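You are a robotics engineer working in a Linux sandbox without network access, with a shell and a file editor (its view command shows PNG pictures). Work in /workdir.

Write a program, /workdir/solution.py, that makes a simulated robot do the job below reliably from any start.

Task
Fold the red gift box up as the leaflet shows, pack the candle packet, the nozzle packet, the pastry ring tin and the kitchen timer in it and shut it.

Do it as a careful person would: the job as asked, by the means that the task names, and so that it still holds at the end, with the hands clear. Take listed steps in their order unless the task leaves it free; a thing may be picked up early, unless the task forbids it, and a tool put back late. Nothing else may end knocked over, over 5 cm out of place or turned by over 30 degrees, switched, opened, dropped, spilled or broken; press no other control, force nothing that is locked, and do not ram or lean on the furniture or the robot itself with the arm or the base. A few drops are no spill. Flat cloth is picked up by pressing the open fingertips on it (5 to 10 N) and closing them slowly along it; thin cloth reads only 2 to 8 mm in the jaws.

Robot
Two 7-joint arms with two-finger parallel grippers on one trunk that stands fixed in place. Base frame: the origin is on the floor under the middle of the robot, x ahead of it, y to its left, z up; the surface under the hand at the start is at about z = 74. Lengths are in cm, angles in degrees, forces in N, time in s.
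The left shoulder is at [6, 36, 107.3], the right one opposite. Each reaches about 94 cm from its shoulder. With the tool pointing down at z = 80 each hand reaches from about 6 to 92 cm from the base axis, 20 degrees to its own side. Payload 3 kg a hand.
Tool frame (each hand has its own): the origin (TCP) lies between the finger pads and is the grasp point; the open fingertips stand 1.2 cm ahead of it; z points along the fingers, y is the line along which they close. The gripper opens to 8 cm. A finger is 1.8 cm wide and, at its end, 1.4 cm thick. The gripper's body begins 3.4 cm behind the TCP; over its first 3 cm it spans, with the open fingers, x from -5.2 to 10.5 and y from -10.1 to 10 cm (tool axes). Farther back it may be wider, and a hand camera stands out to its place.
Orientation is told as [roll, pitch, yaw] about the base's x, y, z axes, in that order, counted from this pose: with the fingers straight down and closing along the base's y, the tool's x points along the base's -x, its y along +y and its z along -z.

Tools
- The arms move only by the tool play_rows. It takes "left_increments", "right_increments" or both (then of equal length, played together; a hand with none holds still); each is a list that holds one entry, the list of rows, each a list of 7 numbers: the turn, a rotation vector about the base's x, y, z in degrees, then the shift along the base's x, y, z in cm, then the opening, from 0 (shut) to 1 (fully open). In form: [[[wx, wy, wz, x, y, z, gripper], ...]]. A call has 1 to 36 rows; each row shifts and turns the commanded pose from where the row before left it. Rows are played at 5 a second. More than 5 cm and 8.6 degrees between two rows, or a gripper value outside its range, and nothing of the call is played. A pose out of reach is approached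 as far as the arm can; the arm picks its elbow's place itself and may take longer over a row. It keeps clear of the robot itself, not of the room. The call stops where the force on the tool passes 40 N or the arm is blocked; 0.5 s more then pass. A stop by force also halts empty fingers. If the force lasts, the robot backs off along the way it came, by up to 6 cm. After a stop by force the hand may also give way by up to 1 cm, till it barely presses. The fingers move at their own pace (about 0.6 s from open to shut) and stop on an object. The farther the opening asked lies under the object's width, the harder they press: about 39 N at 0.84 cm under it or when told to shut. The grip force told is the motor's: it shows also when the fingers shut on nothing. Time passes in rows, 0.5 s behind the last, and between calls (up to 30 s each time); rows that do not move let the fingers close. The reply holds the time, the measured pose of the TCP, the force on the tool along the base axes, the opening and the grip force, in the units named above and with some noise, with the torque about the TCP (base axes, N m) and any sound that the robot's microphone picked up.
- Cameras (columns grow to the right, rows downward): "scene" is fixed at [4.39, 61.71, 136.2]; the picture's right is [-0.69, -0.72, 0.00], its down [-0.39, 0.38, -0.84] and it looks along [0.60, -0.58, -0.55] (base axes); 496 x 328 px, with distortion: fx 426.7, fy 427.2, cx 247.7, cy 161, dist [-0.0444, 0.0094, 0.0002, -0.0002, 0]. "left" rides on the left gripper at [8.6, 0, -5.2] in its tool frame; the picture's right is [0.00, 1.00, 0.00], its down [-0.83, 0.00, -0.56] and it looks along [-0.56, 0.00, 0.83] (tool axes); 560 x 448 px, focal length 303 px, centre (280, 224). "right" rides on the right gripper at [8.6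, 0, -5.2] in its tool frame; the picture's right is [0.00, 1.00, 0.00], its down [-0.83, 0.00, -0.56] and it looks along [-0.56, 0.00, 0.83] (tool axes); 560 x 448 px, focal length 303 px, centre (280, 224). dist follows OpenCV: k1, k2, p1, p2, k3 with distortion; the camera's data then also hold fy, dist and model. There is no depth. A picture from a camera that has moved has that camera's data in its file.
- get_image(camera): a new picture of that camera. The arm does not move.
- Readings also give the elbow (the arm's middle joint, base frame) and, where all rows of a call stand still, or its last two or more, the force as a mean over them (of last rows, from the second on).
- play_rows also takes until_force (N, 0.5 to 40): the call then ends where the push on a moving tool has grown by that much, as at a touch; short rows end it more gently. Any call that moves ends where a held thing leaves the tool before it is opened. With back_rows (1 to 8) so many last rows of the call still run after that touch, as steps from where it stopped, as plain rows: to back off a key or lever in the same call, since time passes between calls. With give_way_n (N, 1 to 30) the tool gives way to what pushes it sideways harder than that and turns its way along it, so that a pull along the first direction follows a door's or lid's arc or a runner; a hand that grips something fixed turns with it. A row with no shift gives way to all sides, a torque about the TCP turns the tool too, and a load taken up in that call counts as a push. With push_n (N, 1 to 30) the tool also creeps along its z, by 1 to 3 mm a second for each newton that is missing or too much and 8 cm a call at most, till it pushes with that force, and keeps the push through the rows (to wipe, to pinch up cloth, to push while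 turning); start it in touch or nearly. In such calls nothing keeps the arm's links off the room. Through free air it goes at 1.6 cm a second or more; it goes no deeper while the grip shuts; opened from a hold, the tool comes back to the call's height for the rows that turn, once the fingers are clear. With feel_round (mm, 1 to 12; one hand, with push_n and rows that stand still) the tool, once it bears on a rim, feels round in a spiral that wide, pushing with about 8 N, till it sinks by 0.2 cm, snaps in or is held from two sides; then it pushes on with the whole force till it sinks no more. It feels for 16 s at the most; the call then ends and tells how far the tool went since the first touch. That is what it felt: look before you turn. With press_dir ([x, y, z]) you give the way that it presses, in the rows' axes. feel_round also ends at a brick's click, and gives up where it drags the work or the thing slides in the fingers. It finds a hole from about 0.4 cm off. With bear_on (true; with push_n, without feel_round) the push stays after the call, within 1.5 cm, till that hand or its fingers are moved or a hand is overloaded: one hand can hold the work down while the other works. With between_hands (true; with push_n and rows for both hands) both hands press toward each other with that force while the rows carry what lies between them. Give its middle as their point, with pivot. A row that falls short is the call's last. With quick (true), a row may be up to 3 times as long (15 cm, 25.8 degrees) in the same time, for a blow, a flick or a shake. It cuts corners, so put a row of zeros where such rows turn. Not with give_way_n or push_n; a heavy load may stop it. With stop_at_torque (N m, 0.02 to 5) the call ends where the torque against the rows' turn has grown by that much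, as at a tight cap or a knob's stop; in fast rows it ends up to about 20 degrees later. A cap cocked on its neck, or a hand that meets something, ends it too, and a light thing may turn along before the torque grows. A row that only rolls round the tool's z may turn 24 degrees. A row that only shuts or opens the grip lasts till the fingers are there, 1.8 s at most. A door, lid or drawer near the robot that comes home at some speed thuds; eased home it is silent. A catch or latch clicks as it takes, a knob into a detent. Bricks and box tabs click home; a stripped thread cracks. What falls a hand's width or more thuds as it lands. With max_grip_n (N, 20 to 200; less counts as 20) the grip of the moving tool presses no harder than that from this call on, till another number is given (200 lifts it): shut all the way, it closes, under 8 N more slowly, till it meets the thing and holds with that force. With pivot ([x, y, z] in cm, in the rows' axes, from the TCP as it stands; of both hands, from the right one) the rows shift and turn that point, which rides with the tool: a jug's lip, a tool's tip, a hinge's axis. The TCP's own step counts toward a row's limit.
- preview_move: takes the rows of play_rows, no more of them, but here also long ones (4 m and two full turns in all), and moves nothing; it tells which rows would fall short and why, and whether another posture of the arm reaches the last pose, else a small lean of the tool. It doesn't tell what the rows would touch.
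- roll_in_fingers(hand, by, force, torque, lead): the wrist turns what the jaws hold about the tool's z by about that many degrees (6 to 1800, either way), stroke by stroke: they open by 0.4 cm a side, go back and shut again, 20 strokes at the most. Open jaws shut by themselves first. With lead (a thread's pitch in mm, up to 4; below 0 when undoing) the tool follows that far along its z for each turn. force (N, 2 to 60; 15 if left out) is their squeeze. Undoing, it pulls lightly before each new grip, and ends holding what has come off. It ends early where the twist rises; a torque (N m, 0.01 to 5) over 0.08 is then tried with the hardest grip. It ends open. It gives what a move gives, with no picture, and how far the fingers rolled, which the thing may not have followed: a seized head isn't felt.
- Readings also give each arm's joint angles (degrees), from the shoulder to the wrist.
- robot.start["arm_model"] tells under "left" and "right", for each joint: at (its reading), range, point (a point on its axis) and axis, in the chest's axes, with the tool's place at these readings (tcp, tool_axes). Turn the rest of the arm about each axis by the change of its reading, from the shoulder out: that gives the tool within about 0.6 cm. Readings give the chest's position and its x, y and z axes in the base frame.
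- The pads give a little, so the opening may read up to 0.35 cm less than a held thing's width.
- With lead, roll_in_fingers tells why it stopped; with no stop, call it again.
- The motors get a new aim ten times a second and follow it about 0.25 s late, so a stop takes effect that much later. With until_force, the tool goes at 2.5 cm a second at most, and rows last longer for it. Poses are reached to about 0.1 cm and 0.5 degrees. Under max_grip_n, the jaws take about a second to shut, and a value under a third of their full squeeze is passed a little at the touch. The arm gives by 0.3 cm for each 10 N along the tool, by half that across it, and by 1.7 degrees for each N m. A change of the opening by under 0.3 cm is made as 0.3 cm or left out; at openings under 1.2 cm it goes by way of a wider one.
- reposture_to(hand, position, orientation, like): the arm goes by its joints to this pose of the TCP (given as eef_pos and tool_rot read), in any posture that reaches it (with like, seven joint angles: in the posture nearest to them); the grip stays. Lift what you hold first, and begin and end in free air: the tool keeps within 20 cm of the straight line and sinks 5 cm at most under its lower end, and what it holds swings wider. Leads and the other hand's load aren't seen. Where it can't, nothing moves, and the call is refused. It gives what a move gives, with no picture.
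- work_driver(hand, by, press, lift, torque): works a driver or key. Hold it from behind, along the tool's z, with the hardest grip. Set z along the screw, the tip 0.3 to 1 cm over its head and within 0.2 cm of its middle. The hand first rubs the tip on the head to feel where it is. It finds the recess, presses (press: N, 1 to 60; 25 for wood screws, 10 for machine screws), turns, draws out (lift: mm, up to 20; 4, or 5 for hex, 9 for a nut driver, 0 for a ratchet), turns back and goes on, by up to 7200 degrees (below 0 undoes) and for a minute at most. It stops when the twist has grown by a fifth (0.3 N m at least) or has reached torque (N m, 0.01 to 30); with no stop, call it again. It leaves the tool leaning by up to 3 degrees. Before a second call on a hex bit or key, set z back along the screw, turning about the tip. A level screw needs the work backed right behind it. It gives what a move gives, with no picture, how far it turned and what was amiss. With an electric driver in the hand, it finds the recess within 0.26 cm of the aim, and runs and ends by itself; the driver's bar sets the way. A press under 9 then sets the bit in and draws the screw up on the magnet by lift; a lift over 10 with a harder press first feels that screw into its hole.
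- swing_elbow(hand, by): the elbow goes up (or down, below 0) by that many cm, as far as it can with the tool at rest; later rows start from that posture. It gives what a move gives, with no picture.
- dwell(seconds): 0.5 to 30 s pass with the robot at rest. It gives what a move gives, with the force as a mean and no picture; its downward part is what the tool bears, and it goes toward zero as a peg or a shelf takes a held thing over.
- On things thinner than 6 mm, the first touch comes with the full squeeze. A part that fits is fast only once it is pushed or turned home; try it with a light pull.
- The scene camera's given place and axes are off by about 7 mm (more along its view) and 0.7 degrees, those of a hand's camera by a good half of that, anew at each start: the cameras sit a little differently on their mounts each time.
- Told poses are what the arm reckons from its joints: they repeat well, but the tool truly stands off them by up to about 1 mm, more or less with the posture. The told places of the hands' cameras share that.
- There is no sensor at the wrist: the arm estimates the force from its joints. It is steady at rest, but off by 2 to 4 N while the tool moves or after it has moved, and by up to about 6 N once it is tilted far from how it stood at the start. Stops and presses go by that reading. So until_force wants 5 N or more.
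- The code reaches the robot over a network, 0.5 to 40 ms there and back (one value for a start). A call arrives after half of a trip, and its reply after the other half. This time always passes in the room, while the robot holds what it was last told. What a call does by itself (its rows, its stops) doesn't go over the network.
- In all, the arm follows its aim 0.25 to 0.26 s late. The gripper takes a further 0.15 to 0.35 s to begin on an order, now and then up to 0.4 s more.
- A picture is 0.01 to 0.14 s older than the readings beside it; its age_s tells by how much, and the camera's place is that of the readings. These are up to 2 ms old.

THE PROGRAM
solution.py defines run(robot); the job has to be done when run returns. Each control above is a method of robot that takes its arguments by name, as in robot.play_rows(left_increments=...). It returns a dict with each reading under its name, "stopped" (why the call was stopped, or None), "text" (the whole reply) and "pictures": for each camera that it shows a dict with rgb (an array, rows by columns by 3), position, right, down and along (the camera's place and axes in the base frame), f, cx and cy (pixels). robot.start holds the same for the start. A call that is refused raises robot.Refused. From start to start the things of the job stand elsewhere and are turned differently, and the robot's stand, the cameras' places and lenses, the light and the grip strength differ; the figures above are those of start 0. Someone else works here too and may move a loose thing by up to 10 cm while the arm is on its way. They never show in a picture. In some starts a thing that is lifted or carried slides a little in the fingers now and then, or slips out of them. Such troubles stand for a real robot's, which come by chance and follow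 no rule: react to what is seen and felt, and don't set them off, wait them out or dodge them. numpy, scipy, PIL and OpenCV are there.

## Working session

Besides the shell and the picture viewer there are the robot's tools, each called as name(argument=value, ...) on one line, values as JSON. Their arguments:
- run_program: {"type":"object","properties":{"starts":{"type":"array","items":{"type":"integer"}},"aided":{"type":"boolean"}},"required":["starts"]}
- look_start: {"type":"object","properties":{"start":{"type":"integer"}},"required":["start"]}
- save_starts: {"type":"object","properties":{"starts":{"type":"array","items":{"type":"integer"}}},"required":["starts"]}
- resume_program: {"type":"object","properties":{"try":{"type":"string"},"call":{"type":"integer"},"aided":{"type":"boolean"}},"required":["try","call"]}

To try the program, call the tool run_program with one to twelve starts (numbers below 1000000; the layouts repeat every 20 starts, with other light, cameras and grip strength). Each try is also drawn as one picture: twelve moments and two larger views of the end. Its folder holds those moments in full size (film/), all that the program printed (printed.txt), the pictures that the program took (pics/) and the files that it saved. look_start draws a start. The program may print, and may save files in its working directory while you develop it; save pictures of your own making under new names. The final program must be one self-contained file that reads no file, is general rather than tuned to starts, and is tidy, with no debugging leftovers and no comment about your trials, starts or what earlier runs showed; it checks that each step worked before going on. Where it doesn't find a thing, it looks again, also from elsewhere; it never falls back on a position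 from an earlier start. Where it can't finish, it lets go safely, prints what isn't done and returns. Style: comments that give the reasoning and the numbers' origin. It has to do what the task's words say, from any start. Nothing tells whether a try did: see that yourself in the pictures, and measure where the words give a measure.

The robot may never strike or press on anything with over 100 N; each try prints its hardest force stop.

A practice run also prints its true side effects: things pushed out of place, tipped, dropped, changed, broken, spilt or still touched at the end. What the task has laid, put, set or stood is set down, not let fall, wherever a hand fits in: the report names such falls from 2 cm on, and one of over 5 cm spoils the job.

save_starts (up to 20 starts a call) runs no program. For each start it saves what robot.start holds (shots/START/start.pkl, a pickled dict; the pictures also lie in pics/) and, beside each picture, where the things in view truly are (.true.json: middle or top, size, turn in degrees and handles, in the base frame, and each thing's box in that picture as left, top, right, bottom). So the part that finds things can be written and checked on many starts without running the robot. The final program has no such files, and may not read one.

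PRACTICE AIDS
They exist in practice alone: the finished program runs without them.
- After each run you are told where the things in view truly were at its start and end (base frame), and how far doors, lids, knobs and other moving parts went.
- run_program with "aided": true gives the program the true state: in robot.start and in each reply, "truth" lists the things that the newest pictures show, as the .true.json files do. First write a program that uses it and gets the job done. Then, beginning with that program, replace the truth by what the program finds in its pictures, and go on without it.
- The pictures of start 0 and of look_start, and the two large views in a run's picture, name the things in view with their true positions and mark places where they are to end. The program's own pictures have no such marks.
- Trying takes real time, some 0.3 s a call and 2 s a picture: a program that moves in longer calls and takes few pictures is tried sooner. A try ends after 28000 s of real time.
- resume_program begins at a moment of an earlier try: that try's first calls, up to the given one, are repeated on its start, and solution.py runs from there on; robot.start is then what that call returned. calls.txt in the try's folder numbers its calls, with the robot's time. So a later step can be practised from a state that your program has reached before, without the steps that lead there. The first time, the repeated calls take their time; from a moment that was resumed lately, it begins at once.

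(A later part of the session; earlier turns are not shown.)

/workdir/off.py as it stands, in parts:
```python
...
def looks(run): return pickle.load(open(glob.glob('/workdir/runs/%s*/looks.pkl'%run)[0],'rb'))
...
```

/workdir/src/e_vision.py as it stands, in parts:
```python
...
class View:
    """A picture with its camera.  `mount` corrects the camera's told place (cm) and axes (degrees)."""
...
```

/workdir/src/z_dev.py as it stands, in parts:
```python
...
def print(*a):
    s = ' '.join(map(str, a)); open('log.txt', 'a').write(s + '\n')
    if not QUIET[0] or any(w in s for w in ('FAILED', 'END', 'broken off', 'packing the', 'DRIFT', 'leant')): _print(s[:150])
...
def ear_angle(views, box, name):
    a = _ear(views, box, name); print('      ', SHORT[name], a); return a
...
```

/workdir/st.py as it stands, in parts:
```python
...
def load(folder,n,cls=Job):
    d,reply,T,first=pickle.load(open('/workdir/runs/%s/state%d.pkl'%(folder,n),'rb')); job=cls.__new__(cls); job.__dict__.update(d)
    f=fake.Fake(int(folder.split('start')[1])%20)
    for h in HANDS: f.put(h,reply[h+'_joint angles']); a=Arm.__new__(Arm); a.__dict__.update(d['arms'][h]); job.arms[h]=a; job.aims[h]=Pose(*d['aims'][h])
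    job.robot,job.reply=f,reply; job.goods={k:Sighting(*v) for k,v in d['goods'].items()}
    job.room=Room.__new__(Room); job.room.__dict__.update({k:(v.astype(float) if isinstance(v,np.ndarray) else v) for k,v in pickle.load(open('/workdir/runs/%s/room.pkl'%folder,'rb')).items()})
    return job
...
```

```bash
cd /workdir && cat src/b_box.py src/e_vision.py
```

```text
# ---------------------------------------------------------------------------------------------
# The box: rigid card panels on hinges.  Sizes were measured on pictures of the flat blank.
# ---------------------------------------------------------------------------------------------
CARD = 0.3                                  # thickness; hinges lie in the middle of the card
SIDE_U, WALL_V, WALL = 7.65, 8.15, 4.92     # hinges of the sides and walls; their height
EAR_V = 7.82                                # hinges of the ears
TOP_V, INNER_V, FRONT_END = 13.07, 13.74, 18.4
LID, WING_U, WING, FLAP = 15.28, 7.18, 4.05, 3.84
LID_V = -WALL_V - WALL
FLAP_V = LID_V - LID
DOUBLE_V = 7.81                             # middle of the finished double front wall


def _panels():
    """name -> (parent, point on the hinge, direction away from it, outline), all as they lie flat."""
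    def both(half):
        return half + [(-u, v) for u, v in reversed(half)]

    panels = {
        'base': (None, None, None, both([(SIDE_U, -WALL_V), (SIDE_U, WALL_V)])),
        'front': ('base', WALL_V * V, V, both([(7.73, WALL_V), (7.73, TOP_V)])),
        'top': ('front', TOP_V * V, V, both([(7.33, TOP_V), (7.33, INNER_V)])),
        'inner': ('top', INNER_V * V, V, both([(7.33, INNER_V), (7.0, FRONT_END), (5.9, FRONT_END),
                                               (5.7, 18.69), (2.76, 18.69), (2.56, FRONT_END)])),
        'back': ('base', -WALL_V * V, -V, both([(SIDE_U, -WALL_V), (SIDE_U, LID_V)])),
        'lid': ('back', LID_V * V, -V, both([(WING_U, LID_V), (WING_U, FLAP_V)])),
        'flap': ('lid', FLAP_V * V, -V, both([(6.65, FLAP_V), (5.5, FLAP_V - FLAP)]))}
    for name, s in (('near', -1), ('far', 1)):
        def mirrored(points):
            return [(s * u, v) for u, v in points]

        edge, wing = SIDE_U + WALL, WING_U + WING
        panels[name + ' side'] = ('base', s * SIDE_U * U, s * U, mirrored(
            [(SIDE_U, -EAR_V), (edge, -EAR_V), (edge, EAR_V), (SIDE_U, EAR_V)]))
        for end, f, reach in (('front', 1, 13.78), ('back', -1, 13.44)):
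            panels[f'{name} {end} ear'] = (name + ' side', f * EAR_V * V, f * V, mirrored(
                [(7.95, f * EAR_V), (12.32, f * EAR_V), (12.32, f * (reach - 1.95)),
                 (11.3, f * reach), (7.95, f * reach)]))
        panels[name + ' wing'] = ('lid', s * WING_U * U, s * U, mirrored(
            [(WING_U, -13.6), (8.2, -13.9), (9.2, -14.8), (10.2, -16.15), (wing, -18.1),
             (wing, -26.05), (WING_U, -27.58)]))
    outlines = {name: np.array([(u, v, 0.0) for u, v in p[3]]) for name, p in panels.items()}
    # A folded crease is red out to its corner, so both panels reach a little over their hinge.
    for name, (parent, hinge, out, _) in list(panels.items())[1:]:
        for outline, way in ((outlines[parent], out), (outlines[name], -out)):
            outline[np.abs((outline - hinge) @ out) < 0.01] += 0.4 * CARD * way
    return {name: (*p[:3], outlines[name]) for name, p in panels.items()}


PANELS = _panels()
POSE = ('x', 'y', 'yaw')


def flat_box(x, y, yaw):
    """A box is a dict of its place on the table and the angle of each crease."""
    return dict({name: 0.0 for name in PANELS if name != 'base'}, x=x, y=y, yaw=yaw)


def box_frame(box):
    return turn(UP, box['yaw']), vec(box['x'], box['y'], TABLE)


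def panel_frames(box):
    """name -> (rotation, shift) that takes a panel from its flat outline to the robot's base frame."""
    R, t = box_frame(box)
    frames = {'base': (R, t + UP * CARD / 2)}
    for name, (parent, hinge, out, _) in PANELS.items():
        if parent:
            R, t = frames[parent]
            fold = turn((out[1], -out[0], 0), box[name])
            frames[name] = (R @ fold, t + R @ (hinge - fold @ hinge))
    return frames


# ---------------------------------------------------------------------------------------------
# Vision
# ---------------------------------------------------------------------------------------------
class View:
    """A picture with its camera.  `mount` corrects the camera's told place (cm) and axes (degrees)."""

    def __init__(self, picture, mount, robot_balls=()):
        self.rgb = cv2.GaussianBlur(picture['rgb'].astype(np.float32), (0, 0), 0.7)
        self.told = np.array([picture[k] for k in ('right', 'down', 'along')], float).T
        self.told_place = np.array(picture['position'], float)
        self.focus, self.centre = picture['f'], vec(picture['cx'], picture['cy'])
        self.correct(mount)
        red, green, blue = self.rgb.transpose(2, 0, 1)
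        # The card's red is over twice its green and blue; the pink packet, the floor and the
        # table stay well under 1.8 times.
        self.red = red > 1.8 * np.maximum(green, blue) + 4
        self.redness = red - green
        hidden = np.zeros(self.red.shape, np.uint8)
        for ball in robot_balls:
            depth = (ball[:3] - self.place) @ self.axes[:, 2]
            if depth > ball[3] + 1:
                at = self.project(ball[:3])
                size = self.focus * ball[3] * np.linalg.norm(ball[:3] - self.place) / depth ** 2
                if np.abs(at).max() < 2000:
                    cv2.circle(hidden, (int(at[0]), int(at[1])), int(size), 1, -1)
        self.hidden = hidden.astype(bool) & ~self.red
        self.evidence = np.where(self.red, 1.0, np.where(self.hidden, 0.0, -1.0)).astype(np.float32)

    def correct(self, mount):
        self.place = self.told_place + self.told @ mount[:3]
        self.axes = self.told @ cv2.Rodrigues(np.radians(mount[3:]))[0]

    def project(self, points):
        d = (points - self.place) @ self.axes
        return self.centre + self.focus * d[..., :2] / np.maximum(d[..., 2:], 0.5)

    def on_plane(self, pixels, z):
        """Where the rays through the pixels meet a level plane."""
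        xy = (np.asarray(pixels, float) - self.centre) / self.focus
        rays = xy @ self.axes[:, :2].T + self.axes[:, 2]
        return self.place + rays * (z - self.place[2]) / np.minimum(rays[..., 2:], -0.05)

    def sample(self, image, pixels):
        """Interpolated values at an (n, m, 2) array of pixels; NaN outside the picture."""
        x, y = pixels.astype(np.float32).transpose(2, 0, 1)
        return cv2.remap(image, x, y, cv2.INTER_LINEAR, borderValue=(np.nan,) * 3)

    def face(self, frame, points):
        """Points of a panel, on the face that is turned to the camera."""
        R, t = frame
        return (points + UP * np.sign((self.place - t) @ R[:, 2]) * CARD / 2) @ R.T + t

    def silhouette(self, frames):
        mask = np.zeros(self.red.shape, np.uint8)
        for name, panel in PANELS.items():
            corners = self.project(self.face(frames[name], panel[3]))
            cv2.fillPoly(mask, [np.round(corners * 8).astype(np.int32)], 1, shift=3)
        return mask


def _rim(outline, step=0.5):
    """Points along a panel's outline, clear of its corners, and their tangents."""
    points, tangents = [], []
    for a, b in zip(outline, np.roll(outline, -1, 0)):
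        n = int(np.linalg.norm(b - a) / step) - 1
        points += [a + (b - a) * (k + 1) / (n + 1) for k in range(n)]
        tangents += [unit(b - a)] * max(n, 0)
    return np.reshape(points, (-1, 3)), np.reshape(tangents, (-1, 3))


RIMS = {name: _rim(panel[3]) for name, panel in PANELS.items()}


def overlap(views, box):
    """Red pixels that the box would cover, less the other pixels that it would cover."""
    frames = panel_frames(box)
    return sum(float(view.evidence[view.silhouette(frames) > 0].sum()) for view in views)


def rough_fit(views, start, free):
    """Climb to the best overlap, in steps that halve from 4 cm, 12 degrees of yaw, 24 of a crease."""
    def merit(box):
        # A crease has to earn its move, so that one that is out of sight stays put.
        moves = [abs(box[key] - start[key]) if -15 < box[key] < 135 else np.inf for key in free if key not in POSE]
        return overlap(views, box) - 8 * sum(moves)

    box, best = start, merit(start)
    for scale in (1, 0.5, 0.25, 0.12):
        improved = True
        while improved:
            improved = False
            for key, way in product(free, (1, -1)):
                trial = {**box, key: box[key] + way * scale * {'x': 4, 'y': 4, 'yaw': 12}.get(key, 24)}
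                score = merit(trial)
                if score > best + 1:
                    box, best, improved = trial, score, True
    return box


def rim_pixels(view, frames, along=0.0):
    return view.project(np.vstack([view.face(frames[name], points + along * tangents)
                                   for name, (points, tangents) in RIMS.items()]))


def match_edges(view, box, reach):
    """For the rim points on the box's silhouette: the nearby edge of the red area in the picture.

    Returns their indices, their outward normals, the edges' pixels, and how many were in sight.
    """
    frames = panel_frames(box)
    at = rim_pixels(view, frames)
    normal = (rim_pixels(view, frames, 0.1) - at)[:, ::-1] * (1, -1)
    normal /= np.linalg.norm(normal, axis=1, keepdims=True) + 1e-9
    mask = view.silhouette(frames).astype(np.float32)

    def across(image, offsets):
        return view.sample(image, at[:, None] + normal[:, None] * np.asarray(offsets, float)[:, None])

    sides = across(mask, (-2.5, 2.5))
    normal *= np.where(sides[:, :1] < sides[:, 1:], -1, 1)
    on_rim = (across(mask, (-5, -2.5)).min(1) > 0.9) & (across(mask, (2.5, 5, 8)).max(1) < 0.1)
    on_rim &= across(view.hidden.astype(np.float32), (0, 3)).max(1) < 0.1
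    offsets = np.arange(-reach, reach + 0.1, 0.5)
    fall = np.nan_to_num(across(view.redness, offsets - 1) - across(view.redness, offsets + 1))
    is_edge = (across(view.evidence, offsets - 2.5) > 0) & (across(view.evidence, offsets + 2.5) < 0)
    peak = np.where(is_edge, fall, 0).argmax(1)
    near_peak = np.clip(fall, 0, None) ** 2 * (np.abs(offsets - offsets[peak, None]) <= 1.5)
    shift = near_peak @ offsets / (near_peak.sum(1) + 1e-9)
    found = np.flatnonzero(on_rim & is_edge.any(1) & (fall[np.arange(len(at)), peak] > 8))
    return found, normal[found], (at + normal * shift[:, None])[found], int(on_rim.sum())


def fine_fit(views, start, spread, build):
    """Least squares on the silhouette's edges.

    `build` turns the unknowns into a box, `spread` says how far each may be from `start`.
    Returns the unknowns and the share of the rim in sight that lies within 2 pixels of an edge.
    """
    x = np.array(start, float)
    for reach in (9, 7, 5, 4, 3, 3):
        box = build(x)
        matches = [match_edges(view, box, reach) for view in views]

        def misses(unknowns):
            frames = panel_frames(build(unknowns))
            return np.concatenate([((rim_pixels(view, frames)[i] - edge) * normal).sum(1)
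                                   for view, (i, normal, edge, _) in zip(views, matches)])

        miss = misses(x)
        J = np.array([(misses(x + 0.02 * e) - miss) / 0.02 for e in np.eye(len(x))]).T
        # Neighbouring points err together, so each counts as if it were 3 pixels uncertain.
        weight = 1 / (1 + (miss / (0.3 * reach)) ** 2) / 9
        prior = 1 / np.square(spread)
        x -= np.linalg.solve(J.T * weight @ J + np.diag(prior), J.T * weight @ miss + prior * (x - start))
    return x, np.sum(np.abs(misses(x)) < 2) / max(60, sum(m[3] for m in matches))


def fit_box(views, box, expected):
    """The box as the views show it, and the fit's quality.

    `expected` names the creases that have been worked on, with the angles that they should have.
    The fit sets out from there, from the old angles and from half-way between, for a failed fold.
    """
    # The other creases may have crept by a degree or two.
    spread = [{'x': 3, 'y': 3, 'yaw': 8}.get(key, 10 if key in expected else 1.5) for key in box]
    fits = []
    for done in (1, 0, 0.5) if any(abs(box[key] - expected[key]) > 15 for key in expected) else (1,):
        start = {key: old + done * (expected.get(key, old) - old) for key, old in box.items()}
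        start = rough_fit(views, start, POSE + tuple(expected))
        x, quality = fine_fit(views, list(start.values()), spread, lambda x: dict(zip(box, x)))
        fit = dict(zip(box, x))
        fits.append((overlap(views, fit) + 150 * (done == 1), fit, quality))
    return max(fits, key=lambda fit: fit[0])[1:]


def ear_angle(views, box, name):
    """A folded ear lies within the box's outline, but its brown top edge shows against the red."""
    _, hinge, out, outline = PANELS[name]
    top = hinge + np.linspace(1, 3.6, 12)[:, None] * out + outline[2, 0] * U
    below = top - np.sign(outline[2, 0]) * 0.7 * U

    def contrast(angle):
        frame = panel_frames({**box, name: angle})[name]
        lines = [top @ frame[0].T + frame[1]]
        samples = [view.sample(view.evidence, view.project(np.array(lines + [view.face(frame, below)])))
                   for view in views]
        return sum(np.nansum(face - edge) for edge, face in samples)

    angles = np.arange(-15.0, 125)
    return angles[gaussian_filter1d([contrast(angle) for angle in angles], 2.5).argmax()]


def find_blank(views):
    """The flat blank, from the largest red patch on the table; None if there is none."""
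    patches = []
    for view in views:
        count, labels, stats, _ = cv2.connectedComponentsWithStats(view.red.astype(np.uint8))
        if count > 1:
            pixels = np.argwhere(labels == 1 + stats[1:, cv2.CC_STAT_AREA].argmax())[:, ::-1]
            patches.append(view.on_plane(pixels[::7], TABLE + CARD)[:, :2])
    points = max(patches, key=len, default=())
    if len(points) < 500:
        return None
    long_way = np.linalg.eigh(np.cov(points.T))[1][:, 1]
    # The middle of the blank's area lies 6.5 cm from the base's middle, toward the lid.
    guesses = [flat_box(*(points.mean(0) + 6.5 * d), wrap(heading(d) - 90)) for d in (long_way, -long_way)]
    return max((rough_fit(views, guess, POSE) for guess in guesses), key=lambda box: overlap(views, box))


def calibrate(views, box):
    """Fit the blank and both cameras' mounts together; `views` maps a hand to its views.

    The blank is flat, of known shape and seen with the wrists turned differently, which fixes all
    six errors of a mount.  The task puts them near 0.4 cm and 0.4 degrees.
    """
    def build(x):
        for hand, mount in zip(HANDS, (x[3:9], x[9:])):
            for view in views[hand]:
                view.correct(mount)
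        return flat_box(*x[:3])

    x, quality = fine_fit(views['left'] + views['right'], [box[key] for key in POSE] + [0] * 12,
                          [3, 3, 8] + [0.4] * 12, build)
    return build(x), {'left': x[3:9], 'right': x[9:]}, quality
```

```bash
cd /workdir && cat src/z_dev.py | sed -n 1,143p | cut -c1-170 | head -150; cat st.py
```

```text
# ===== development only =====
import pickle, time, sys, os
np.set_printoptions(precision=2, suppress=True, linewidth=220)
NAMES = {'front': 'front wall', 'top': 'wall top', 'inner': 'inner wall', 'back': 'back wall', 'lid': 'lid', 'flap': 'lid flap',
         'near side': 'right side', 'far side': 'left side', 'near front ear': 'right front ear', 'far front ear': 'left front ear',
         'near back ear': 'right back ear', 'far back ear': 'left back ear', 'near wing': 'right lid wing', 'far wing': 'left lid wing'}
SHORT = {k: ''.join(w[0] for w in k.split()).upper() if ' ' in k else k[:2] for k in NAMES}
TRACE = [()]
_print, QUIET = print, [True]
def print(*a):
    s = ' '.join(map(str, a)); open('log.txt', 'a').write(s + '\n')
    if not QUIET[0] or any(w in s for w in ('FAILED', 'END', 'broken off', 'packing the', 'DRIFT', 'leant')): _print(s[:150])
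class Spy:
    def __init__(s, robot, n=0):
        s.r, s.n, s.T, s.start, s.Refused, s.pics, s.clock = robot, n, {}, robot.start, robot.Refused, [], 0; s.note(robot.start)
    def note(s, o):
        t = o.get('truth')
        if t:
            for x in (t.get('things', t) if isinstance(t, dict) else t): s.T[x['name'].replace('red gift box ', '')] = dict(x, n=s.n)
    def __getattr__(s, name):
        def call(**kw):
            o = getattr(s.r, name)(**kw); s.n += 1; s.note(o); s.clock = o.get('clock', s.clock)
            extra = [l for l in o['text'].split('\n') if l and not l.startswith(('left_', 'right_', 'clock', 'chest', 'left joints', 'right joints')) and 'as much as' not
            L = s.T.get('leaflet')
            if L and s.__dict__.get('L', L['centre']) != L['centre']: print('   #%d LEAFLET' % s.n, s.L, L['centre'])
            if L: s.L = L['centre']
            if TRACE[0] and name in ('play_rows', 'dwell'):
                g = lambda k: '%s=%.0f' % (SHORT[k], s.T[NAMES[k]]['now']) if s.T[NAMES[k]]['n'] == s.n else ''
                b = s.true_box(); Rb, tb = box_frame(b)
                def hs(h):
                    p, R, _ = measured(o, h); t = Rb.T @ (p + R @ (0, 0, TIP) - tb)
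                    return '%s(%.2f %.2f %.2f|%.0f %.0f %.0f|%.2f %.0f)' % (h[0].upper(), *t, *(Rb.T @ o[h + '_ft_force']), o[h + '_grip_width'], o[h + '_gripper_force'])
                line = ' '.join(['    #%d' % s.n, *[g(k) for k in TRACE[0]], '[%.1f %.1f %.1f]' % (b['x'], b['y'], b['yaw']), hs('left'), hs('right')])
                if '|' in line: print(line)
            if name == 'reposture_to':
                d = np.abs(np.array(o[kw['hand'] + '_joint angles']) - kw['like']).max()
                if d > 10: print('   #%d posture off by %.0f' % (s.n, d), np.round(kw['like']), o[kw['hand'] + '_joint angles'])
            elif name != 'get_image' and extra and not ('until_force' in kw and len(extra) == 1 and 'grown' in extra[0]) and not 'push_n' in kw: print('   #%d' % s.n, ' |
            return o
        return call
    def true_box(s):
        b = s.T.get('red gift box')
        if not b: return None
        return dict({k: s.T[v]['now'] for k, v in NAMES.items() if v in s.T}, x=b['centre'][0], y=b['centre'][1], yaw=wrap(b['yaw'] - 180))
LOG = []
_View = View.__init__
def _vinit(s, picture, mount, robot_balls=()):
    s.args = (dict(picture, rgb=cv2.imencode('.png', picture['rgb'])[1]), mount, robot_balls); _View(s, picture, mount, robot_balls)
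View.__init__ = _vinit
_fit_box = fit_box
def fit_box(views, box, expected):
    t0 = time.process_time(); new, q = _fit_box(views, box, expected); T = SPY.true_box()
    LOG.append(dict(n=SPY.n, views=[v.args for v in views], box=dict(box), expected=dict(expected), truth=T, fit=dict(new), q=q))
    who = sys._getframe(2).f_code.co_name
    s = '  #%d %s q%.2f' % (SPY.n, who, q)
    if T:
        s += ' err %s' % vec(*[new[k] - T[k] for k in POSE])
        s += ' ' + ' '.join('%s=%.1f/%.1f' % (SHORT[k], new[k], T[k]) for k in NAMES if k in T and (k in expected or abs(new[k] - T[k]) > 3))
    else:
        s += ' %s ' % vec(*[new[k] for k in POSE]) + ' '.join('%s=%.1f' % (SHORT[k], new[k]) for k in expected)
    if who != 'perform' and not (sys._getframe(1).f_code.co_name == 'confirm' and T and max(abs(new[k] - T[k]) for k in 'xy') < .4 and q > .4): print(s)
    return new, q
def save(job, tag):
    d = {k: v for k, v in job.__dict__.items() if k not in ('robot', 'reply', 'room', 'arms', 'aims', 'goods')}
    d['arms'] = {h: a.__dict__ for h, a in job.arms.items()}; d['aims'] = {h: tuple(p) for h, p in job.aims.items()}; d['goods'] = {k: tuple(v) for k, v in job.goods.item
    pickle.dump((d, {k: v for k, v in job.reply.items() if k != 'pictures'}, SPY.T, tag), open('state%d.pkl' % SPY.n, 'wb'))
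    if job.room and not os.path.exists('room.pkl'): pickle.dump({k: (v.astype(np.float16) if isinstance(v, np.ndarray) else v) for k, v in job.room.__dict__.items()}, ope
_attempt, _perform = attempt, perform
def attempt(job, motion, *a, **k):
    save(job, STEP[0]); return _attempt(job, motion, *a, **k)
_best = best_plan
def best_plan(job, motion, variants, places):
    p = _best(job, motion, variants, places)
    if motion not in (watch, peer, close_up, watch_from_above) and (len(places) > 1 or sys._getframe(1).f_code.co_name == 'perform'):
        print('#%d t%.0f %s' % (SPY.n, SPY.clock, motion.__name__), 'PLACE' if len(places) > 1 else '', 'score %.1f' % p.score, p.place and vec(*[p.place[k] for k in POSE
              p.variant and ' '.join('%s=%s' % (k, {a: round(float(b)) for a, b in v.items()} if k == 'peaks' else round(float(v), 2) if isinstance(v, float) else v) for 
    return p
GLOG = []
_find_good = find_good
def find_good(views, name, may_tilt=False):
    s = _find_good(views, name, may_tilt); T = SPY.T.get(name); who = sys._getframe(1).f_code.co_name
    if may_tilt or who == 'confirm_good':
        GLOG.append(dict(n=SPY.n, name=name, views=[v.args for v in views], truth=T))
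        if may_tilt or s is None or s.miss > .2: print('  #%d %s %s' % (SPY.n, who[:7], name[:6]), 'NONE' if s is None else 'miss %.2f' % s.miss + (' err %s yaw %.0f tilt
    return s
_pack = pack
def pack(job, name, packed):
    if name in SKIP: return True
    return _pack(job, name, packed)
_ear = ear_angle
def ear_angle(views, box, name):
    a = _ear(views, box, name); print('      ', SHORT[name], a); return a
def traced(motion, keys, rows=8):
    def run_it(job, **variant):
        global ROWS
        real = isinstance(job, Job)
        if real: TRACE[0], ROWS = keys, rows
        try: return motion(job, **variant)
        finally:
            if real: TRACE[0], ROWS = (), 36
    run_it.__name__ = motion.__name__
    return run_it
_play = Job.play
def _checked(s, rows, *a, **k):
    before = {h: s.joints(h) for h in rows}
    try: return _play(s, rows, *a, **k)
    finally:
        for h, way in rows.items():
            q, end = before[h], measured(s.reply, h)
            if np.linalg.norm(end.p - way[-1].p) > 2: continue
            for p in way: q, _ = s.arms[h].solve(q, p.p[None], p.R[None], 3)
            if np.abs(q - s.joints(h)).max() > 14: print('   #%d DRIFT' % SPY.n, h, q[0].round().astype(int), s.joints(h)[0].round().astype(int), 'own %.1f margin %.0f' %
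Job.play = _checked
_tries = tries
def tries(job, goal, reached, count=5):
    return _tries(job, goal, reached, min(count, COUNT))
COUNT = 5
PRE = lambda job: None
STEP, JOB, SKIP = [0], [None], ()
RESUME, STOP, RSTOP = None, 99, None
def run(robot):
    global SPY, STOP
    import glob
    if RESUME and robot.start['clock'] > 1:
        STOP = RSTOP or STOP; folder, n = min(RESUME, key=lambda r: abs(pickle.load(open('/workdir/runs/%s/state%d.pkl' % r, 'rb'))[1].get('clock', 0) - robot.start['cloc
        d, reply, SPY.T, first = pickle.load(open(find('state%d.pkl' % n), 'rb')); job = Job.__new__(Job); job.__dict__.update(d); job.robot, job.reply = SPY, reply
        for h in HANDS: a = Arm.__new__(Arm); a.__dict__.update(d['arms'][h]); job.arms[h] = a; job.aims[h] = Pose(*d['aims'][h])
        job.goods = {k: Sighting(v[0] + UP * 1.05 * (v[0][2] < 74.6), *v[1:]) for k, v in d['goods'].items()}
        job.room = Room.__new__(Room); job.room.__dict__.update({k: (v.astype(float) if isinstance(v, np.ndarray) else v) for k, v in pickle.load(open(find('room.pkl'), '
    else:
        SPY = Spy(robot); job = Job(SPY); first = 0
    JOB[0] = job
    try:
        PRE(job)
        for STEP[0] in range(first, min(STOP, len(STEPS))):
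            save(job, STEP[0]); print('== #%d' % SPY.n, STEPS[STEP[0]][0]); STEPS[STEP[0]][1](job)
        save(job, STEP[0] + 1); print('== #%d END' % SPY.n, 'keep %.2f' % job.keep, 'clicks', job.clicks)
    except Trouble as trouble:
        back_off(job); print('FAILED', trouble)
    finally:
        pickle.dump(LOG, open('looks.pkl', 'wb')); pickle.dump(GLOG, open('goods.pkl', 'wb'))
"""job from a saved state, on the kinematic stand-in"""
import sys,glob,pickle,time,fake
exec(''.join(open(f).read() for f in sorted(glob.glob('/workdir/src/[a-k]_*.py'))))
np.set_printoptions(precision=1,suppress=True,linewidth=200)
def load(folder,n,cls=Job):
    d,reply,T,first=pickle.load(open('/workdir/runs/%s/state%d.pkl'%(folder,n),'rb')); job=cls.__new__(cls); job.__dict__.update(d)
    f=fake.Fake(int(folder.split('start')[1])%20)
    for h in HANDS: f.put(h,reply[h+'_joint angles']); a=Arm.__new__(Arm); a.__dict__.update(d['arms'][h]); job.arms[h]=a; job.aims[h]=Pose(*d['aims'][h])
    job.robot,job.reply=f,reply; job.goods={k:Sighting(*v) for k,v in d['goods'].items()}
    job.room=Room.__new__(Room); job.room.__dict__.update({k:(v.astype(float) if isinstance(v,np.ndarray) else v) for k,v in pickle.load(open('/workdir/runs/%s/room.pkl'%folder,'rb')).items()})
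    return job
def where(job):
    B={h:job.arms[h].balls(job.joints(h))[0] for h in HANDS}
    G=np.linalg.norm(B['left'][:,None,:3]-B['right'][None,:,:3],axis=2)-B['left'][:,3:]-B['right'][:,3]; G[ARM_BALLS:,ARM_BALLS:]=99
    i,j=np.unravel_index(G.argmin(),G.shape); return 'gap %.1f L%d R%d'%(G.min(),i,j),B['left'][i],B['right'][j],job.joints('left')[0].round(),job.joints('right')[0].round()
```

```bash
cd /workdir && for d in runs/075_* runs/078_*; do echo "== $d: $(grep -c 'fold_ears  score' $d/log.txt) ear motions; $(grep -c 'stand_side  score' $d/log.txt) stands"; awk '/fold in the ears/{f=1} /fold and lock/{f=0} f' $d/log.txt | grep -E "inspect.*(NS|FS)=" | sed 's/.*\] //' ; done
```

```text
== runs/075_start21: 2 ear motions; 3 stands
NS=83.9/84.2 FS=84.2/84.4 NBE=82.4/82.1 FBE=82.2/81.6
NS=83.4/83.6 FS=84.9/85.1 NFE=77.2/78.2 FFE=77.6/78.6
== runs/075_start24: 3 ear motions; 3 stands
NS=85.1/85.5 FS=82.6/83.0 NBE=15.3/84.4 FBE=18.9/82.5
NS=85.1/85.3 FS=82.0/82.0 NBE=82.3/89.9 FBE=82.5/87.2
NS=83.6/83.7 FS=83.7/83.6 NFE=77.7/76.7 FFE=77.6/77.3
== runs/075_start25: 2 ear motions; 3 stands
NS=85.0/85.2 FS=82.7/83.1 NBE=82.4/84.1 FBE=82.1/82.7
NS=84.0/84.1 FS=83.5/83.7 NFE=77.9/78.3 FFE=78.3/78.6
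== runs/075_start26: 2 ear motions; 3 stands
NS=86.3/86.4 FS=83.8/84.3 NBE=82.4/87.2 FBE=82.4/82.0
NS=85.7/85.5 FS=84.6/85.1 NFE=77.9/79.6 FFE=77.5/77.3
== runs/075_start28: 2 ear motions; 3 stands
NS=83.9/84.1 FS=82.1/82.2 NBE=82.2/84.1 FBE=82.2/82.2
NS=84.2/84.3 FS=82.2/82.3 NFE=76.7/77.7 FFE=76.8/77.5
== runs/075_start30: 2 ear motions; 3 stands
NS=86.1/86.3 FS=82.4/82.7 NBE=82.5/84.9 FBE=82.2/82.9
NS=86.4/86.7 FS=81.5/81.5 NFE=77.9/78.5 FFE=77.3/77.7
== runs/075_start32: 0 ear motions; 3 stands
== runs/075_start33: 2 ear motions; 3 stands
NS=86.4/86.8 FS=82.5/82.6 NBE=82.4/84.6 FBE=82.2/81.7
NS=87.1/87.1 FS=80.5/80.6 NFE=77.7/80.5 FFE=76.7/76.8
== runs/075_start35: 2 ear motions; 3 stands
NS=84.7/84.9 FS=84.6/84.5 NBE=82.4/84.6 FBE=82.4/82.9
NS=84.0/84.0 FS=84.8/84.8 NFE=78.0/78.8 FFE=77.7/78.1
== runs/075_start36: 2 ear motions; 3 stands
NS=85.8/85.7 FS=82.8/83.0 NBE=82.4/83.9 FBE=82.4/81.6
NS=85.7/85.6 FS=82.9/83.1 NFE=77.6/79.2 FFE=77.4/77.5
== runs/078_start27: 2 ear motions; 3 stands
NS=86.1/86.4 FS=81.5/81.7 NBE=82.5/85.8 FBE=82.2/82.2
NS=86.4/86.5 FS=81.2/81.3 NFE=77.3/78.2 FFE=76.2/75.8
== runs/078_start29: 2 ear motions; 4 stands
NS=84.2/84.2 FS=88.5/88.8 NBE=82.4/81.2 FBE=82.5/83.5
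NS=81.1/80.9 FS=88.8/89.2 NFE=77.5/76.0 FFE=77.9/80.9
== runs/078_start31: 2 ear motions; 3 stands
NS=84.7/85.1 FS=85.2/85.1 NBE=82.4/83.8 FBE=82.3/81.6
NS=85.3/85.1 FS=85.1/85.2 NFE=78.4/78.6 FFE=78.0/77.1
== runs/078_start37: 2 ear motions; 3 stands
NS=86.2/86.0 FS=82.3/82.6 NBE=82.4/83.5 FBE=82.1/81.7
NS=84.6/84.0 FS=83.8/84.0 NFE=76.3/77.7 FFE=77.1/76.3
== runs/078_start38: 4 ear motions; 3 stands
NS=85.7/85.9 FS=80.2/80.8 NBE=16.8/86.2 FBE=21.2/82.7
NS=85.8/85.9 FS=78.3/78.8 NBE=15.8/90.7 FBE=22.9/87.2
NS=85.9/85.9 FS=75.6/76.0 NBE=82.4/95.3 FBE=82.8/89.8
NS=84.8/84.8 FS=76.7/76.9 NFE=76.8/79.2 FFE=76.3/77.3
== runs/078_start39: 2 ear motions; 4 stands
NS=83.7/84.1 FS=90.0/90.2 FFE=8.0/-22.6 NBE=82.1/83.9 FBE=82.4/85.2
NS=83.8/83.8 FS=90.0/90.1 NFE=77.6/78.9 FFE=78.0/81.1
== runs/078_start43: 2 ear motions; 3 stands
NS=85.6/85.5 FS=81.0/81.2 NBE=82.4/85.2 FBE=82.1/81.7
NS=84.2/84.0 FS=81.8/82.0 NFE=76.3/78.7 FFE=77.5/77.5
== runs/078_start52: 2 ear motions; 3 stands
NS=85.6/85.6 FS=81.7/82.1 NBE=82.4/85.3 FBE=82.2/82.0
NS=84.4/84.6 FS=82.2/82.4 NFE=77.0/78.6 FFE=77.0/76.9
```

```bash
cd /workdir && cat src/f_robot.py
```

```text
# ---------------------------------------------------------------------------------------------
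# Moving the hands: for real, and in rehearsal
# ---------------------------------------------------------------------------------------------
# A hand that has no part in a motion waits out to its side, over a foot above the table.
PARKED = {'left': Pose(vec(38, 44, 108), DOWN, 8), 'right': Pose(vec(28, -60, 108), DOWN, 8)}
ROWS = 36                                   # the most that one call plays


class Hands:
    """Motions are written against this class, with all poses in the box's frame."""
    box = None

    def in_room(self, pose):
        return moved(pose, *box_frame(self.box))

    def in_box(self, pose):
        R, t = box_frame(self.box)
        return moved(pose, R.T, -R.T @ t)

    def aim(self, hand):
        return self.in_box(self.aims[hand])

    def rows(self, hand, poses, step):
        """Straight lines through the poses, in rows of at most `step` cm and 2.7 degrees per cm.

        A stop comes 0.25 s late, in which the push on the table grows by 33 N for each cm.  So a hand
        that is low enough to meet anything sinks by no more than 1.1 cm a row, which keeps it under 90 N.
        """
        rows, a = [], self.aims[hand]
        for b in map(self.in_room, poses):
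            sink = (a.p[2] - b.p[2]) / 1.1 if b.p[2] < TABLE + 12 else 0
            swing = Rotation.from_matrix(b.R @ a.R.T).as_rotvec()
            angle = np.degrees(np.linalg.norm(swing)) / np.clip(2.7 * step, 4, 8)
            count = int(np.ceil(max(1, np.linalg.norm(b.p - a.p) / step, angle, sink)))
            rows += [Pose(a.p + k * (b.p - a.p), cv2.Rodrigues(k * swing)[0] @ a.R,
                          a.opening + k * (b.opening - a.opening)) for k in np.arange(1, count + 1) / count]
            a = b
        return rows

    def go(self, hand, *poses, step=3, **options):
        return self.play({hand: self.rows(hand, poses, step)}, **options)

    def together(self, step=3, **poses):
        self.play({hand: self.rows(hand, way, step) for hand, way in poses.items()})

    def approach(self, hand, *poses, step=3):
        """Go through free air, then take out what the arm has missed its aim by."""
        self.go(hand, *poses, step=step)
        self.sync(hand)

    def grip(self, hand, opening, **options):
        self.go(hand, *[self.aim(hand)._replace(opening=opening)] * 4, **options)

    def rise(self, hand, z):
        self.go(hand, at_height(self.aim(hand), z))


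class Rehearsal(Hands):
    """Stands in for the robot and only notes where the hands would go."""

    def __init__(self, job):
        self.box, self.goods, self.aims, self.path = dict(job.box), job.goods, {}, []
        self.clicks = 2

    def enter(self, **poses):
        self.aims = {hand: self.in_room(pose) for hand, pose in poses.items()}
        self.path, self.busy = [poses], list(poses)

    def play(self, rows, **options):
        for k in range(max(map(len, rows.values()))):
            self.aims.update({hand: way[k] for hand, way in rows.items() if k < len(way)})
            self.path.append({hand: self.aim(hand) for hand in self.aims})

    def touch(self, hand, pose, force, step=0.25):
        self.go(hand, pose)
        return 0.0

    def width(self, hand):
        return 0.0

    def sync(self, *args, **options):
        pass

    wait = view = confirm = confirm_good = bear_on = pinch = expect = sync


class Job(Hands):
    """The real robot, and all that is known of the box and the room."""

    def __init__(self, robot):
        self.robot, self.reply = robot, robot.start
        self.arms = {hand: Arm(hand, robot.start) for hand in HANDS}
        self.aims = {hand: measured(robot.start, hand) for hand in HANDS}
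        self.mounts = {hand: np.zeros(6) for hand in HANDS}
        self.box = flat_box(0, 0, 0)
        self.room = self.postures = None
        self.busy, self.goods = [], {}
        self.clicks = 0
        self.keep = KEEP
        self.random = np.random.default_rng(0)

    def joints(self, hand):
        return np.array([self.reply[hand + '_joint angles']], float)

    def width(self, hand):
        return self.reply[hand + '_grip_width']

    def sync(self, hand):
        self.aims[hand] = measured(self.reply, hand)._replace(opening=self.aims[hand].opening)

    def play(self, rows, slack=1.8, **options):
        """Play rows of poses; returns whether a touch that was asked for ended them.

        The arm gives by 1.2 cm under the 40 N that stop a call; more than `slack` means that it fell short.
        """
        count = max(map(len, rows.values()))
        rows = {hand: way + way[-1:] * (count - len(way)) for hand, way in rows.items()}
        for first in range(0, count, ROWS):
            increments = {}
            for hand, way in rows.items():
                way = [self.aims[hand]] + way[first:first + ROWS]
                increments[hand + '_increments'] = [[
                    [*Rotation.from_matrix(b.R @ a.R.T).as_rotvec(degrees=True).tolist(), *(b.p - a.p).tolist(),
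                     float(np.clip(b.opening / 8, 0, 1))] for a, b in zip(way, way[1:])]]
                self.aims[hand] = way[-1]
            try:
                self.reply = self.robot.play_rows(**increments, **options)
            except self.robot.Refused as refusal:
                for hand in rows:
                    self.sync(hand)
                raise Trouble(f'the robot refuses a move: {refusal}')
            self.clicks += sum(line.count('click') for line in self.reply['text'].splitlines()
                               if line.startswith('heard'))
            stopped = self.reply['stopped']
            short = any(np.linalg.norm(measured(self.reply, hand).p - self.aims[hand].p) > slack for hand in rows)
            if stopped or short or 'push_n' in options:
                for hand in rows:
                    self.sync(hand)
            if stopped and 'held thing' in stopped and all(way[-1].opening > 0 for way in rows.values()):
                # Jaws that are not to shut only push the card along, and it may well slide between them.
                done = first + int(re.search(r'row (\d+)', stopped)[1]) - 1
                return self.play({hand: way[done:] for hand, way in rows.items()}, slack, **options)
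            if stopped and 'until_force' in options:
                return True
            if stopped or short:
                raise Trouble(stopped or 'a hand fell short of its pose')
        return False

    def touch(self, hand, pose, force, step=0.25):
        """Creep toward the pose till the push has grown by `force`; returns how far short that was."""
        self.go(hand, pose, step=step, until_force=force)
        self.sync(hand)
        return np.linalg.norm(self.aim(hand).p - pose.p)

    def expect(self, condition, complaint):
        if not condition:
            raise Trouble(complaint)

    def bear_on(self, hand, pose, force):
        """Press straight down at about this pose, and keep pressing while the other hand works."""
        self.sync(hand)
        # Under load the hand gives 2 mm away from its shoulder, which would drag the card along.
        back = 0.2 * unit((self.arms[hand].shoulder - self.aims[hand].p) * (1, 1, 0))
        self.play({hand: [shifted(self.aims[hand], k * back) for k in (0.3, 0.6, 0.8, 0.9, 1, 1)]},
                  slack=np.inf, push_n=force, bear_on=True, press_dir=[0, 0, -1])
        self.expect(np.linalg.norm(self.aim(hand).p - pose.p) < 0.8, f'the {hand} hand has not come to rest on the card')

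    def pinch(self, hand, widths, force):
        """Shut the jaws, and make sure that they hold something as thick as expected."""
        self.grip(hand, 0, max_grip_n=force)
        self.wait(0.5)
        self.expect(widths[0] < self.width(hand) < widths[1], f'the {hand} jaws read {self.width(hand)} cm')

    def wait(self, seconds):
        self.reply = self.robot.dwell(seconds=seconds)

    def enter(self, **poses):
        """Bring both arms, high over the table, into the postures that the plan has chosen."""
        self.busy = list(poses)
        now = {hand: self.joints(hand)[0] for hand in HANDS}
        choices = [[(first, self.route(first, now[OTHER[first]])),
                    (OTHER[first], self.route(OTHER[first], self.postures[first]))] for first in HANDS]
        for hand, (gap, corners) in max(choices, key=lambda moves: min(route[0] for _, route in moves)):
            self.expect(gap > 0, f'there is no free way for the {hand} arm')
            # In legs of 50 degrees at most, the robot keeps to the way that was checked.
            for a, b in zip(corners, corners[1:]):
                for posture in np.linspace(a, b, 1 + int(np.ceil((np.abs(b - a).max() - 3) / 50)))[1:]:
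                    self.reposture(hand, posture)
        self.together(**{hand: [poses.get(hand, self.in_box(PARKED[hand]))] for hand in HANDS})

    def route(self, hand, other_posture):
        """A way by the joints to the planned posture: straight if that is free, else round a corner.

        Returns its least gap (to things, the other arm, the trunk, the box below) and its corners.
        """
        arm, start, goal = self.arms[hand], self.joints(hand)[0], self.postures[hand]
        other = self.arms[OTHER[hand]].balls(other_posture[None])
        best = (-np.inf, None)
        for spread in np.linspace(0, 50, 150):
            corner = np.clip((start + goal) / 2 + spread * self.random.normal(size=7), arm.low + 8, arm.high - 8)
            postures = np.vstack([np.linspace(start, corner, 8), np.linspace(corner, goal, 8)])
            balls = arm.balls(postures)
            hand_balls = balls[:, ARM_BALLS:]
            lowest = (hand_balls[..., 2] - hand_balls[..., 3]).min(1)
            gap = min(self.room.clearance(balls), arm_gap(balls, other, grippers=True) - 1,
                      arm.own_gap(postures).min() + 1, hand_balls[..., 0].min() - 15,
                      lowest.min() - lowest[[0, -1]].min() + 6)
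            if gap > best[0]:
                best = (gap, [start, corner, goal] if spread else [start, goal])
            if best[0] > 3 - spread / 25:
                break
        return best

    def reposture(self, hand, posture):
        frame = self.arms[hand].frames(posture[None])[0, 7, :3]
        angles = Rotation.from_matrix(frame[:, :3] @ DOWN).as_euler('xyz', degrees=True)
        try:
            self.reply = self.robot.reposture_to(hand=hand, position=frame[:, 3].tolist(),
                                                 orientation=angles.tolist(), like=posture.tolist())
        except self.robot.Refused as refusal:
            raise Trouble(f'the {hand} arm cannot change its posture: {refusal}')
        self.sync(hand)

    def view(self, hand):
        picture = self.robot.get_image(camera=hand)['pictures'][hand]
        p, R, opening = measured(self.reply, hand)
        # Balls along each finger, and over the other arm, mask what the robot itself hides.
        balls = [(*(p + R @ (0, side * (opening / 2 + y), z)), radius)
                 for side in (1, -1) for y, z, radius in ((0.6, 0.4, 1.4), (0.9, -1, 1.6), (1.3, -2.4, 1.9))]
        other = self.arms[OTHER[hand]].balls(self.joints(OTHER[hand]))[0] + (0, 0, 0, 0.7)
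        return View(picture, self.mounts[hand], np.vstack([balls, other]))

    def look(self, expected):
        """Measure the box's place and the creases that are expected to have changed."""
        views = [self.view(hand) for hand in HANDS]
        box, quality = fit_box(views, self.box, expected)
        self.expect(quality > 0.7, 'the box does not look as expected')
        if box['front'] < 45:
            box.update({name: ear_angle(views, box, name) for name in expected
                        if name.endswith(' ear') and box[name] > 45})
        self.box = box

    def follow(self, views):
        """Take the box's place from views that were made for something else, if they show it well."""
        box, quality = fit_box(views, self.box, {})
        if quality > 0.7:
            self.box.update({key: box[key] for key in POSE})

    def confirm(self, *hands):
        """A last look before a contact, since someone may have moved the box meanwhile."""
        box, quality = fit_box([self.view(hand) for hand in hands], self.box, {})
        off = np.hypot(box['x'] - self.box['x'], box['y'] - self.box['y']) + abs(box['yaw'] - self.box['yaw']) / 6
        # Views from so near and askew show too little of the box to fit as well as the others.
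        self.expect(off < 1.2 and quality > 0.2, 'the box has been moved')

    def confirm_good(self, name):
        seen = find_good([self.view('left')], name)
        # One view takes the good to lie on the floor, so it errs by about as much as it is raised.
        leeway = 0.8 + abs(self.goods[name].p[2] - TABLE - LYING)
        self.expect(seen and np.linalg.norm((seen.p - self.goods[name].p)[:2]) < leeway, f'the {name} has been moved')
```

```bash
cd /workdir && cat > v_ears.py <<'EOF'
exec(open('/workdir/st.py').read())
def views(e): return [View(dict(a[0],rgb=cv2.imdecode(a[0]['rgb'],1)),a[1],a[2]) for a in e['views']]
for f in sorted(glob.glob('runs/07[458]_*/looks.pkl')):
    try: L=pickle.load(open(f,'rb'))
    except Exception as ex: continue
    for e in L:
        ears=[k for k in e['expected'] if k.endswith('ear')]
        if not ears or not e['truth'] or len(e['views'])<2 or e['expected'].get('front',0)>45: continue
        if min(e['expected'][k] for k in ears)<0 and e['truth'][ears[0].rsplit(' ',2)[0]+' side']<80: continue
        v=views(e); T=e['truth']
        print(f[5:16],e['n'],' '.join('%s fit %.0f edge %.0f true %.0f |'%(k[:1]+k.split()[1][0],e['fit'][k],ear_angle(v,e['fit'],k),T[k]) for k in ears))
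EOF
python v_ears.py 2>&1 | awk '{print}' | cut -c1-130 | head -120
```

```text
074_start0/ 91 nf fit -8 edge -7 true -8 | nb fit -8 edge -5 true -8 |
074_start0/ 161 ff fit -8 edge -7 true -8 | fb fit -8 edge -6 true -8 |
074_start0/ 186 fb fit 82 edge 82 true 82 | nb fit 82 edge 87 true 86 |
074_start0/ 211 ff fit 77 edge 78 true 77 | nf fit 77 edge 80 true 79 |
074_start0/ 281 nf fit 84 edge 57 true 90 | ff fit 84 edge 57 true 90 |
074_start11 92 nf fit -6 edge -6 true -7 | nb fit -7 edge -4 true -7 |
074_start11 162 ff fit -9 edge -9 true -9 | fb fit -10 edge -6 true -10 |
074_start11 187 fb fit 82 edge 84 true 81 | nb fit 82 edge 86 true 84 |
074_start11 212 ff fit 76 edge 77 true 76 | nf fit 77 edge 79 true 77 |
074_start11 279 nf fit 79 edge 11 true 83 | ff fit 77 edge 13 true 83 |
074_start14 94 nf fit -7 edge -5 true -6 | nb fit -6 edge -5 true -7 |
074_start14 145 ff fit -9 edge -8 true -8 | fb fit -9 edge -7 true -8 |
074_start14 170 fb fit 82 edge 84 true 83 | nb fit 82 edge 85 true 83 |
074_start14 195 ff fit 77 edge 79 true 77 | nf fit 77 edge 79 true 78 |
074_start17 92 nf fit -9 edge -9 true -9 | nb fit -10 edge -6 true -10 |
074_start17 162 ff fit -4 edge -2 true -3 | fb fit -4 edge -1 true -4 |
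074_start17 187 fb fit 82 edge 85 true 83 | nb fit 82 edge 86 true 85 |
074_start17 231 ff fit 76 edge 77 true 76 | nf fit 77 edge 79 true 77 |
074_start2/ 92 nf fit -8 edge -8 true -8 | nb fit -8 edge -7 true -8 |
074_start2/ 162 ff fit -4 edge -4 true -4 | fb fit -5 edge -3 true -4 |
074_start2/ 187 fb fit 82 edge 83 true 82 | nb fit 82 edge 86 true 84 |
074_start2/ 212 ff fit 77 edge 79 true 78 | nf fit 77 edge 81 true 80 |
074_start3/ 96 nf fit -0 edge -13 true 0 | nb fit 3 edge -15 true 0 | ff fit 1 edge 4 true 0 | fb fit 1 edge 8 true 0 |
075_start21 93 nf fit -6 edge -4 true -6 | nb fit -6 edge -3 true -6 |
075_start21 195 ff fit -10 edge -11 true -10 | fb fit -10 edge -8 true -10 |
075_start21 240 fb fit 82 edge 83 true 82 | nb fit 82 edge 83 true 82 |
075_start21 265 ff fit 78 edge 80 true 79 | nf fit 77 edge 80 true 78 |
075_start24 109 nf fit -6 edge -4 true -6 | nb fit -7 edge -4 true -6 |
075_start24 161 ff fit -6 edge -3 true -5 | fb fit -6 edge -3 true -5 |
075_start24 187 fb fit 19 edge 83 true 82 | nb fit 15 edge 85 true 84 |
075_start24 232 fb fit 83 edge 88 true 87 | nb fit 82 edge 91 true 90 |
075_start24 277 ff fit 78 edge 79 true 77 | nf fit 78 edge 78 true 77 |
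075_start25 92 nf fit -8 edge -7 true -7 | nb fit -7 edge -4 true -8 |
075_start25 145 ff fit -5 edge -3 true -4 | fb fit -4 edge -3 true -5 |
075_start25 170 fb fit 82 edge 85 true 83 | nb fit 82 edge 85 true 84 |
075_start25 195 ff fit 78 edge 81 true 79 | nf fit 78 edge 81 true 78 |
075_start26 115 nf fit -10 edge -10 true -9 | nb fit -10 edge -6 true -10 |
075_start26 196 ff fit -11 edge -12 true -11 | fb fit -11 edge -8 true -11 |
075_start26 240 fb fit 82 edge 83 true 82 | nb fit 82 edge 88 true 87 |
075_start26 265 ff fit 77 edge 79 true 77 | nf fit 78 edge 82 true 80 |
075_start28 123 nf fit -5 edge -4 true -6 | nb fit -6 edge -3 true -6 |
075_start28 174 ff fit -6 edge -4 true -6 | fb fit -6 edge -3 true -6 |
075_start28 220 fb fit 82 edge 85 true 82 | nb fit 82 edge 86 true 84 |
075_start28 245 ff fit 77 edge 78 true 78 | nf fit 77 edge 79 true 78 |
075_start30 92 nf fit -9 edge -9 true -9 | nb fit -10 edge -6 true -9 |
075_start30 163 ff fit -9 edge -8 true -8 | fb fit -7 edge -6 true -8 |
075_start30 188 fb fit 82 edge 83 true 83 | nb fit 82 edge 85 true 85 |
075_start30 213 ff fit 77 edge 79 true 78 | nf fit 78 edge 81 true 78 |
075_start33 96 nf fit -11 edge -12 true -11 | nb fit -11 edge -8 true -11 |
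075_start33 167 ff fit -9 edge -8 true -8 | fb fit -9 edge -6 true -8 |
075_start33 192 fb fit 82 edge 83 true 82 | nb fit 82 edge 85 true 85 |
075_start33 217 ff fit 77 edge 77 true 77 | nf fit 78 edge 81 true 80 |
075_start35 93 nf fit -9 edge -9 true -9 | nb fit -9 edge -6 true -9 |
075_start35 161 ff fit -7 edge -6 true -7 | fb fit -7 edge -5 true -7 |
075_start35 188 fb fit 82 edge 84 true 83 | nb fit 82 edge 86 true 85 |
075_start35 213 ff fit 78 edge 79 true 78 | nf fit 78 edge 80 true 79 |
075_start36 94 nf fit -7 edge -6 true -7 | nb fit -8 edge -4 true -8 |
075_start36 163 ff fit -10 edge -10 true -9 | fb fit -10 edge -7 true -10 |
075_start36 188 fb fit 82 edge 83 true 82 | nb fit 82 edge 85 true 84 |
075_start36 213 ff fit 77 edge 79 true 78 | nf fit 78 edge 80 true 79 |
078_start27 93 nf fit -9 edge -10 true -9 | nb fit -10 edge -7 true -9 |
078_start27 146 ff fit -9 edge -11 true -9 | fb fit -10 edge -8 true -9 |
078_start27 190 fb fit 82 edge 84 true 82 | nb fit 82 edge 86 true 86 |
078_start27 234 ff fit 76 edge 77 true 76 | nf fit 77 edge 80 true 78 |
078_start29 92 nf fit -5 edge -3 true -5 | nb fit -5 edge -2 true -5 |
078_start29 144 ff fit -3 edge -1 true -3 | fb fit -3 edge -2 true -4 |
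078_start29 167 ff fit -15 edge -15 true -14 | fb fit -14 edge -12 true -14 |
078_start29 192 fb fit 82 edge 86 true 84 | nb fit 82 edge 83 true 81 |
078_start29 217 ff fit 78 edge 82 true 81 | nf fit 77 edge 77 true 76 |
078_start31 92 nf fit -11 edge -10 true -9 | nb fit -9 edge -7 true -10 |
078_start31 162 ff fit -9 edge -9 true -9 | fb fit -11 edge -7 true -10 |
078_start31 187 fb fit 82 edge 81 true 82 | nb fit 82 edge 84 true 84 |
078_start31 212 ff fit 78 edge 79 true 77 | nf fit 78 edge 80 true 79 |
078_start37 112 nf fit -8 edge -8 true -8 | nb fit -8 edge -6 true -8 |
078_start37 183 ff fit -9 edge -8 true -9 | fb fit -10 edge -7 true -9 |
078_start37 211 fb fit 82 edge 83 true 82 | nb fit 82 edge 85 true 84 |
078_start37 237 ff fit 77 edge 78 true 76 | nf fit 76 edge 79 true 78 |
078_start38 91 nf fit -8 edge -8 true -8 | nb fit -8 edge -4 true -8 |
078_start38 142 ff fit -4 edge -2 true -4 | fb fit -4 edge -1 true -4 |
078_start38 187 fb fit 21 edge 84 true 83 | nb fit 17 edge 89 true 86 |
078_start38 212 fb fit 23 edge 89 true 87 | nb fit 16 edge 93 true 91 |
078_start38 237 fb fit 83 edge 91 true 90 | nb fit 82 edge 97 true 95 |
078_start38 282 ff fit 76 edge 79 true 77 | nf fit 77 edge 81 true 79 |
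078_start39 122 nf fit -8 edge -7 true -8 | nb fit -8 edge -6 true -8 |
078_start39 198 ff fit 8 edge 36 true -23 | fb fit -20 edge 91 true -23 |
078_start39 223 fb fit 82 edge 86 true 85 | nb fit 82 edge 84 true 84 |
078_start39 248 ff fit 78 edge 83 true 81 | nf fit 78 edge 80 true 79 |
078_start43 93 nf fit -6 edge -5 true -6 | nb fit -6 edge -3 true -7 |
078_start43 164 ff fit -8 edge -7 true -8 | fb fit -8 edge -6 true -8 |
078_start43 189 fb fit 82 edge 83 true 82 | nb fit 82 edge 86 true 85 |
078_start43 214 ff fit 77 edge 78 true 78 | nf fit 76 edge 80 true 79 |
078_start52 94 nf fit -7 edge -6 true -7 | nb fit -8 edge -5 true -8 |
078_start52 167 ff fit -8 edge -6 true -7 | fb fit -8 edge -6 true -7 |
078_start52 192 fb fit 82 edge 82 true 82 | nb fit 82 edge 87 true 85 |
078_start52 236 ff fit 77 edge 77 true 77 | nf fit 77 edge 78 true 79 |
```

```bash
cd /workdir && cat > t_sides.py <<'EOF'
import re,glob
for f in sorted(glob.glob('runs/07[458]_*/log.txt')):
    L=open(f).read().split('\n'); out=[]
    for i,l in enumerate(L):
        m=re.search(r'stand_side  score \S+ \[\s*(\S+)\s+(\S+)\s+(\S+)\s*\] side=(\w+) peak=(\S+) .*worker=(\w+)',l)
        if m:
            for n in L[i+1:i+8]:
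                r=re.search(r'inspect.* %sS=(\S+)/(\S+)'%m[4][0].upper(),n)
                if r: out.append('%s%s x%.0f %.0f->%.1f (%.3f)'%(m[4][0],m[6][0].upper(),float(m[1]),float(m[5]),float(r[2]),float(r[2])/(float(m[5])-6))); break
    print(f[5:16],' | '.join(out))
EOF
python t_sides.py
```

```text
074_start0/ 
074_start11 
074_start14 
074_start17 
074_start2/ 
074_start3/ 
075_start21 
075_start24 
075_start25 
075_start26 
075_start28 
075_start30 
075_start32 
075_start33 
075_start35 
075_start36 
078_start27 
078_start29 
078_start31 
078_start37 
078_start38 
078_start39 
078_start43 
078_start52 
```

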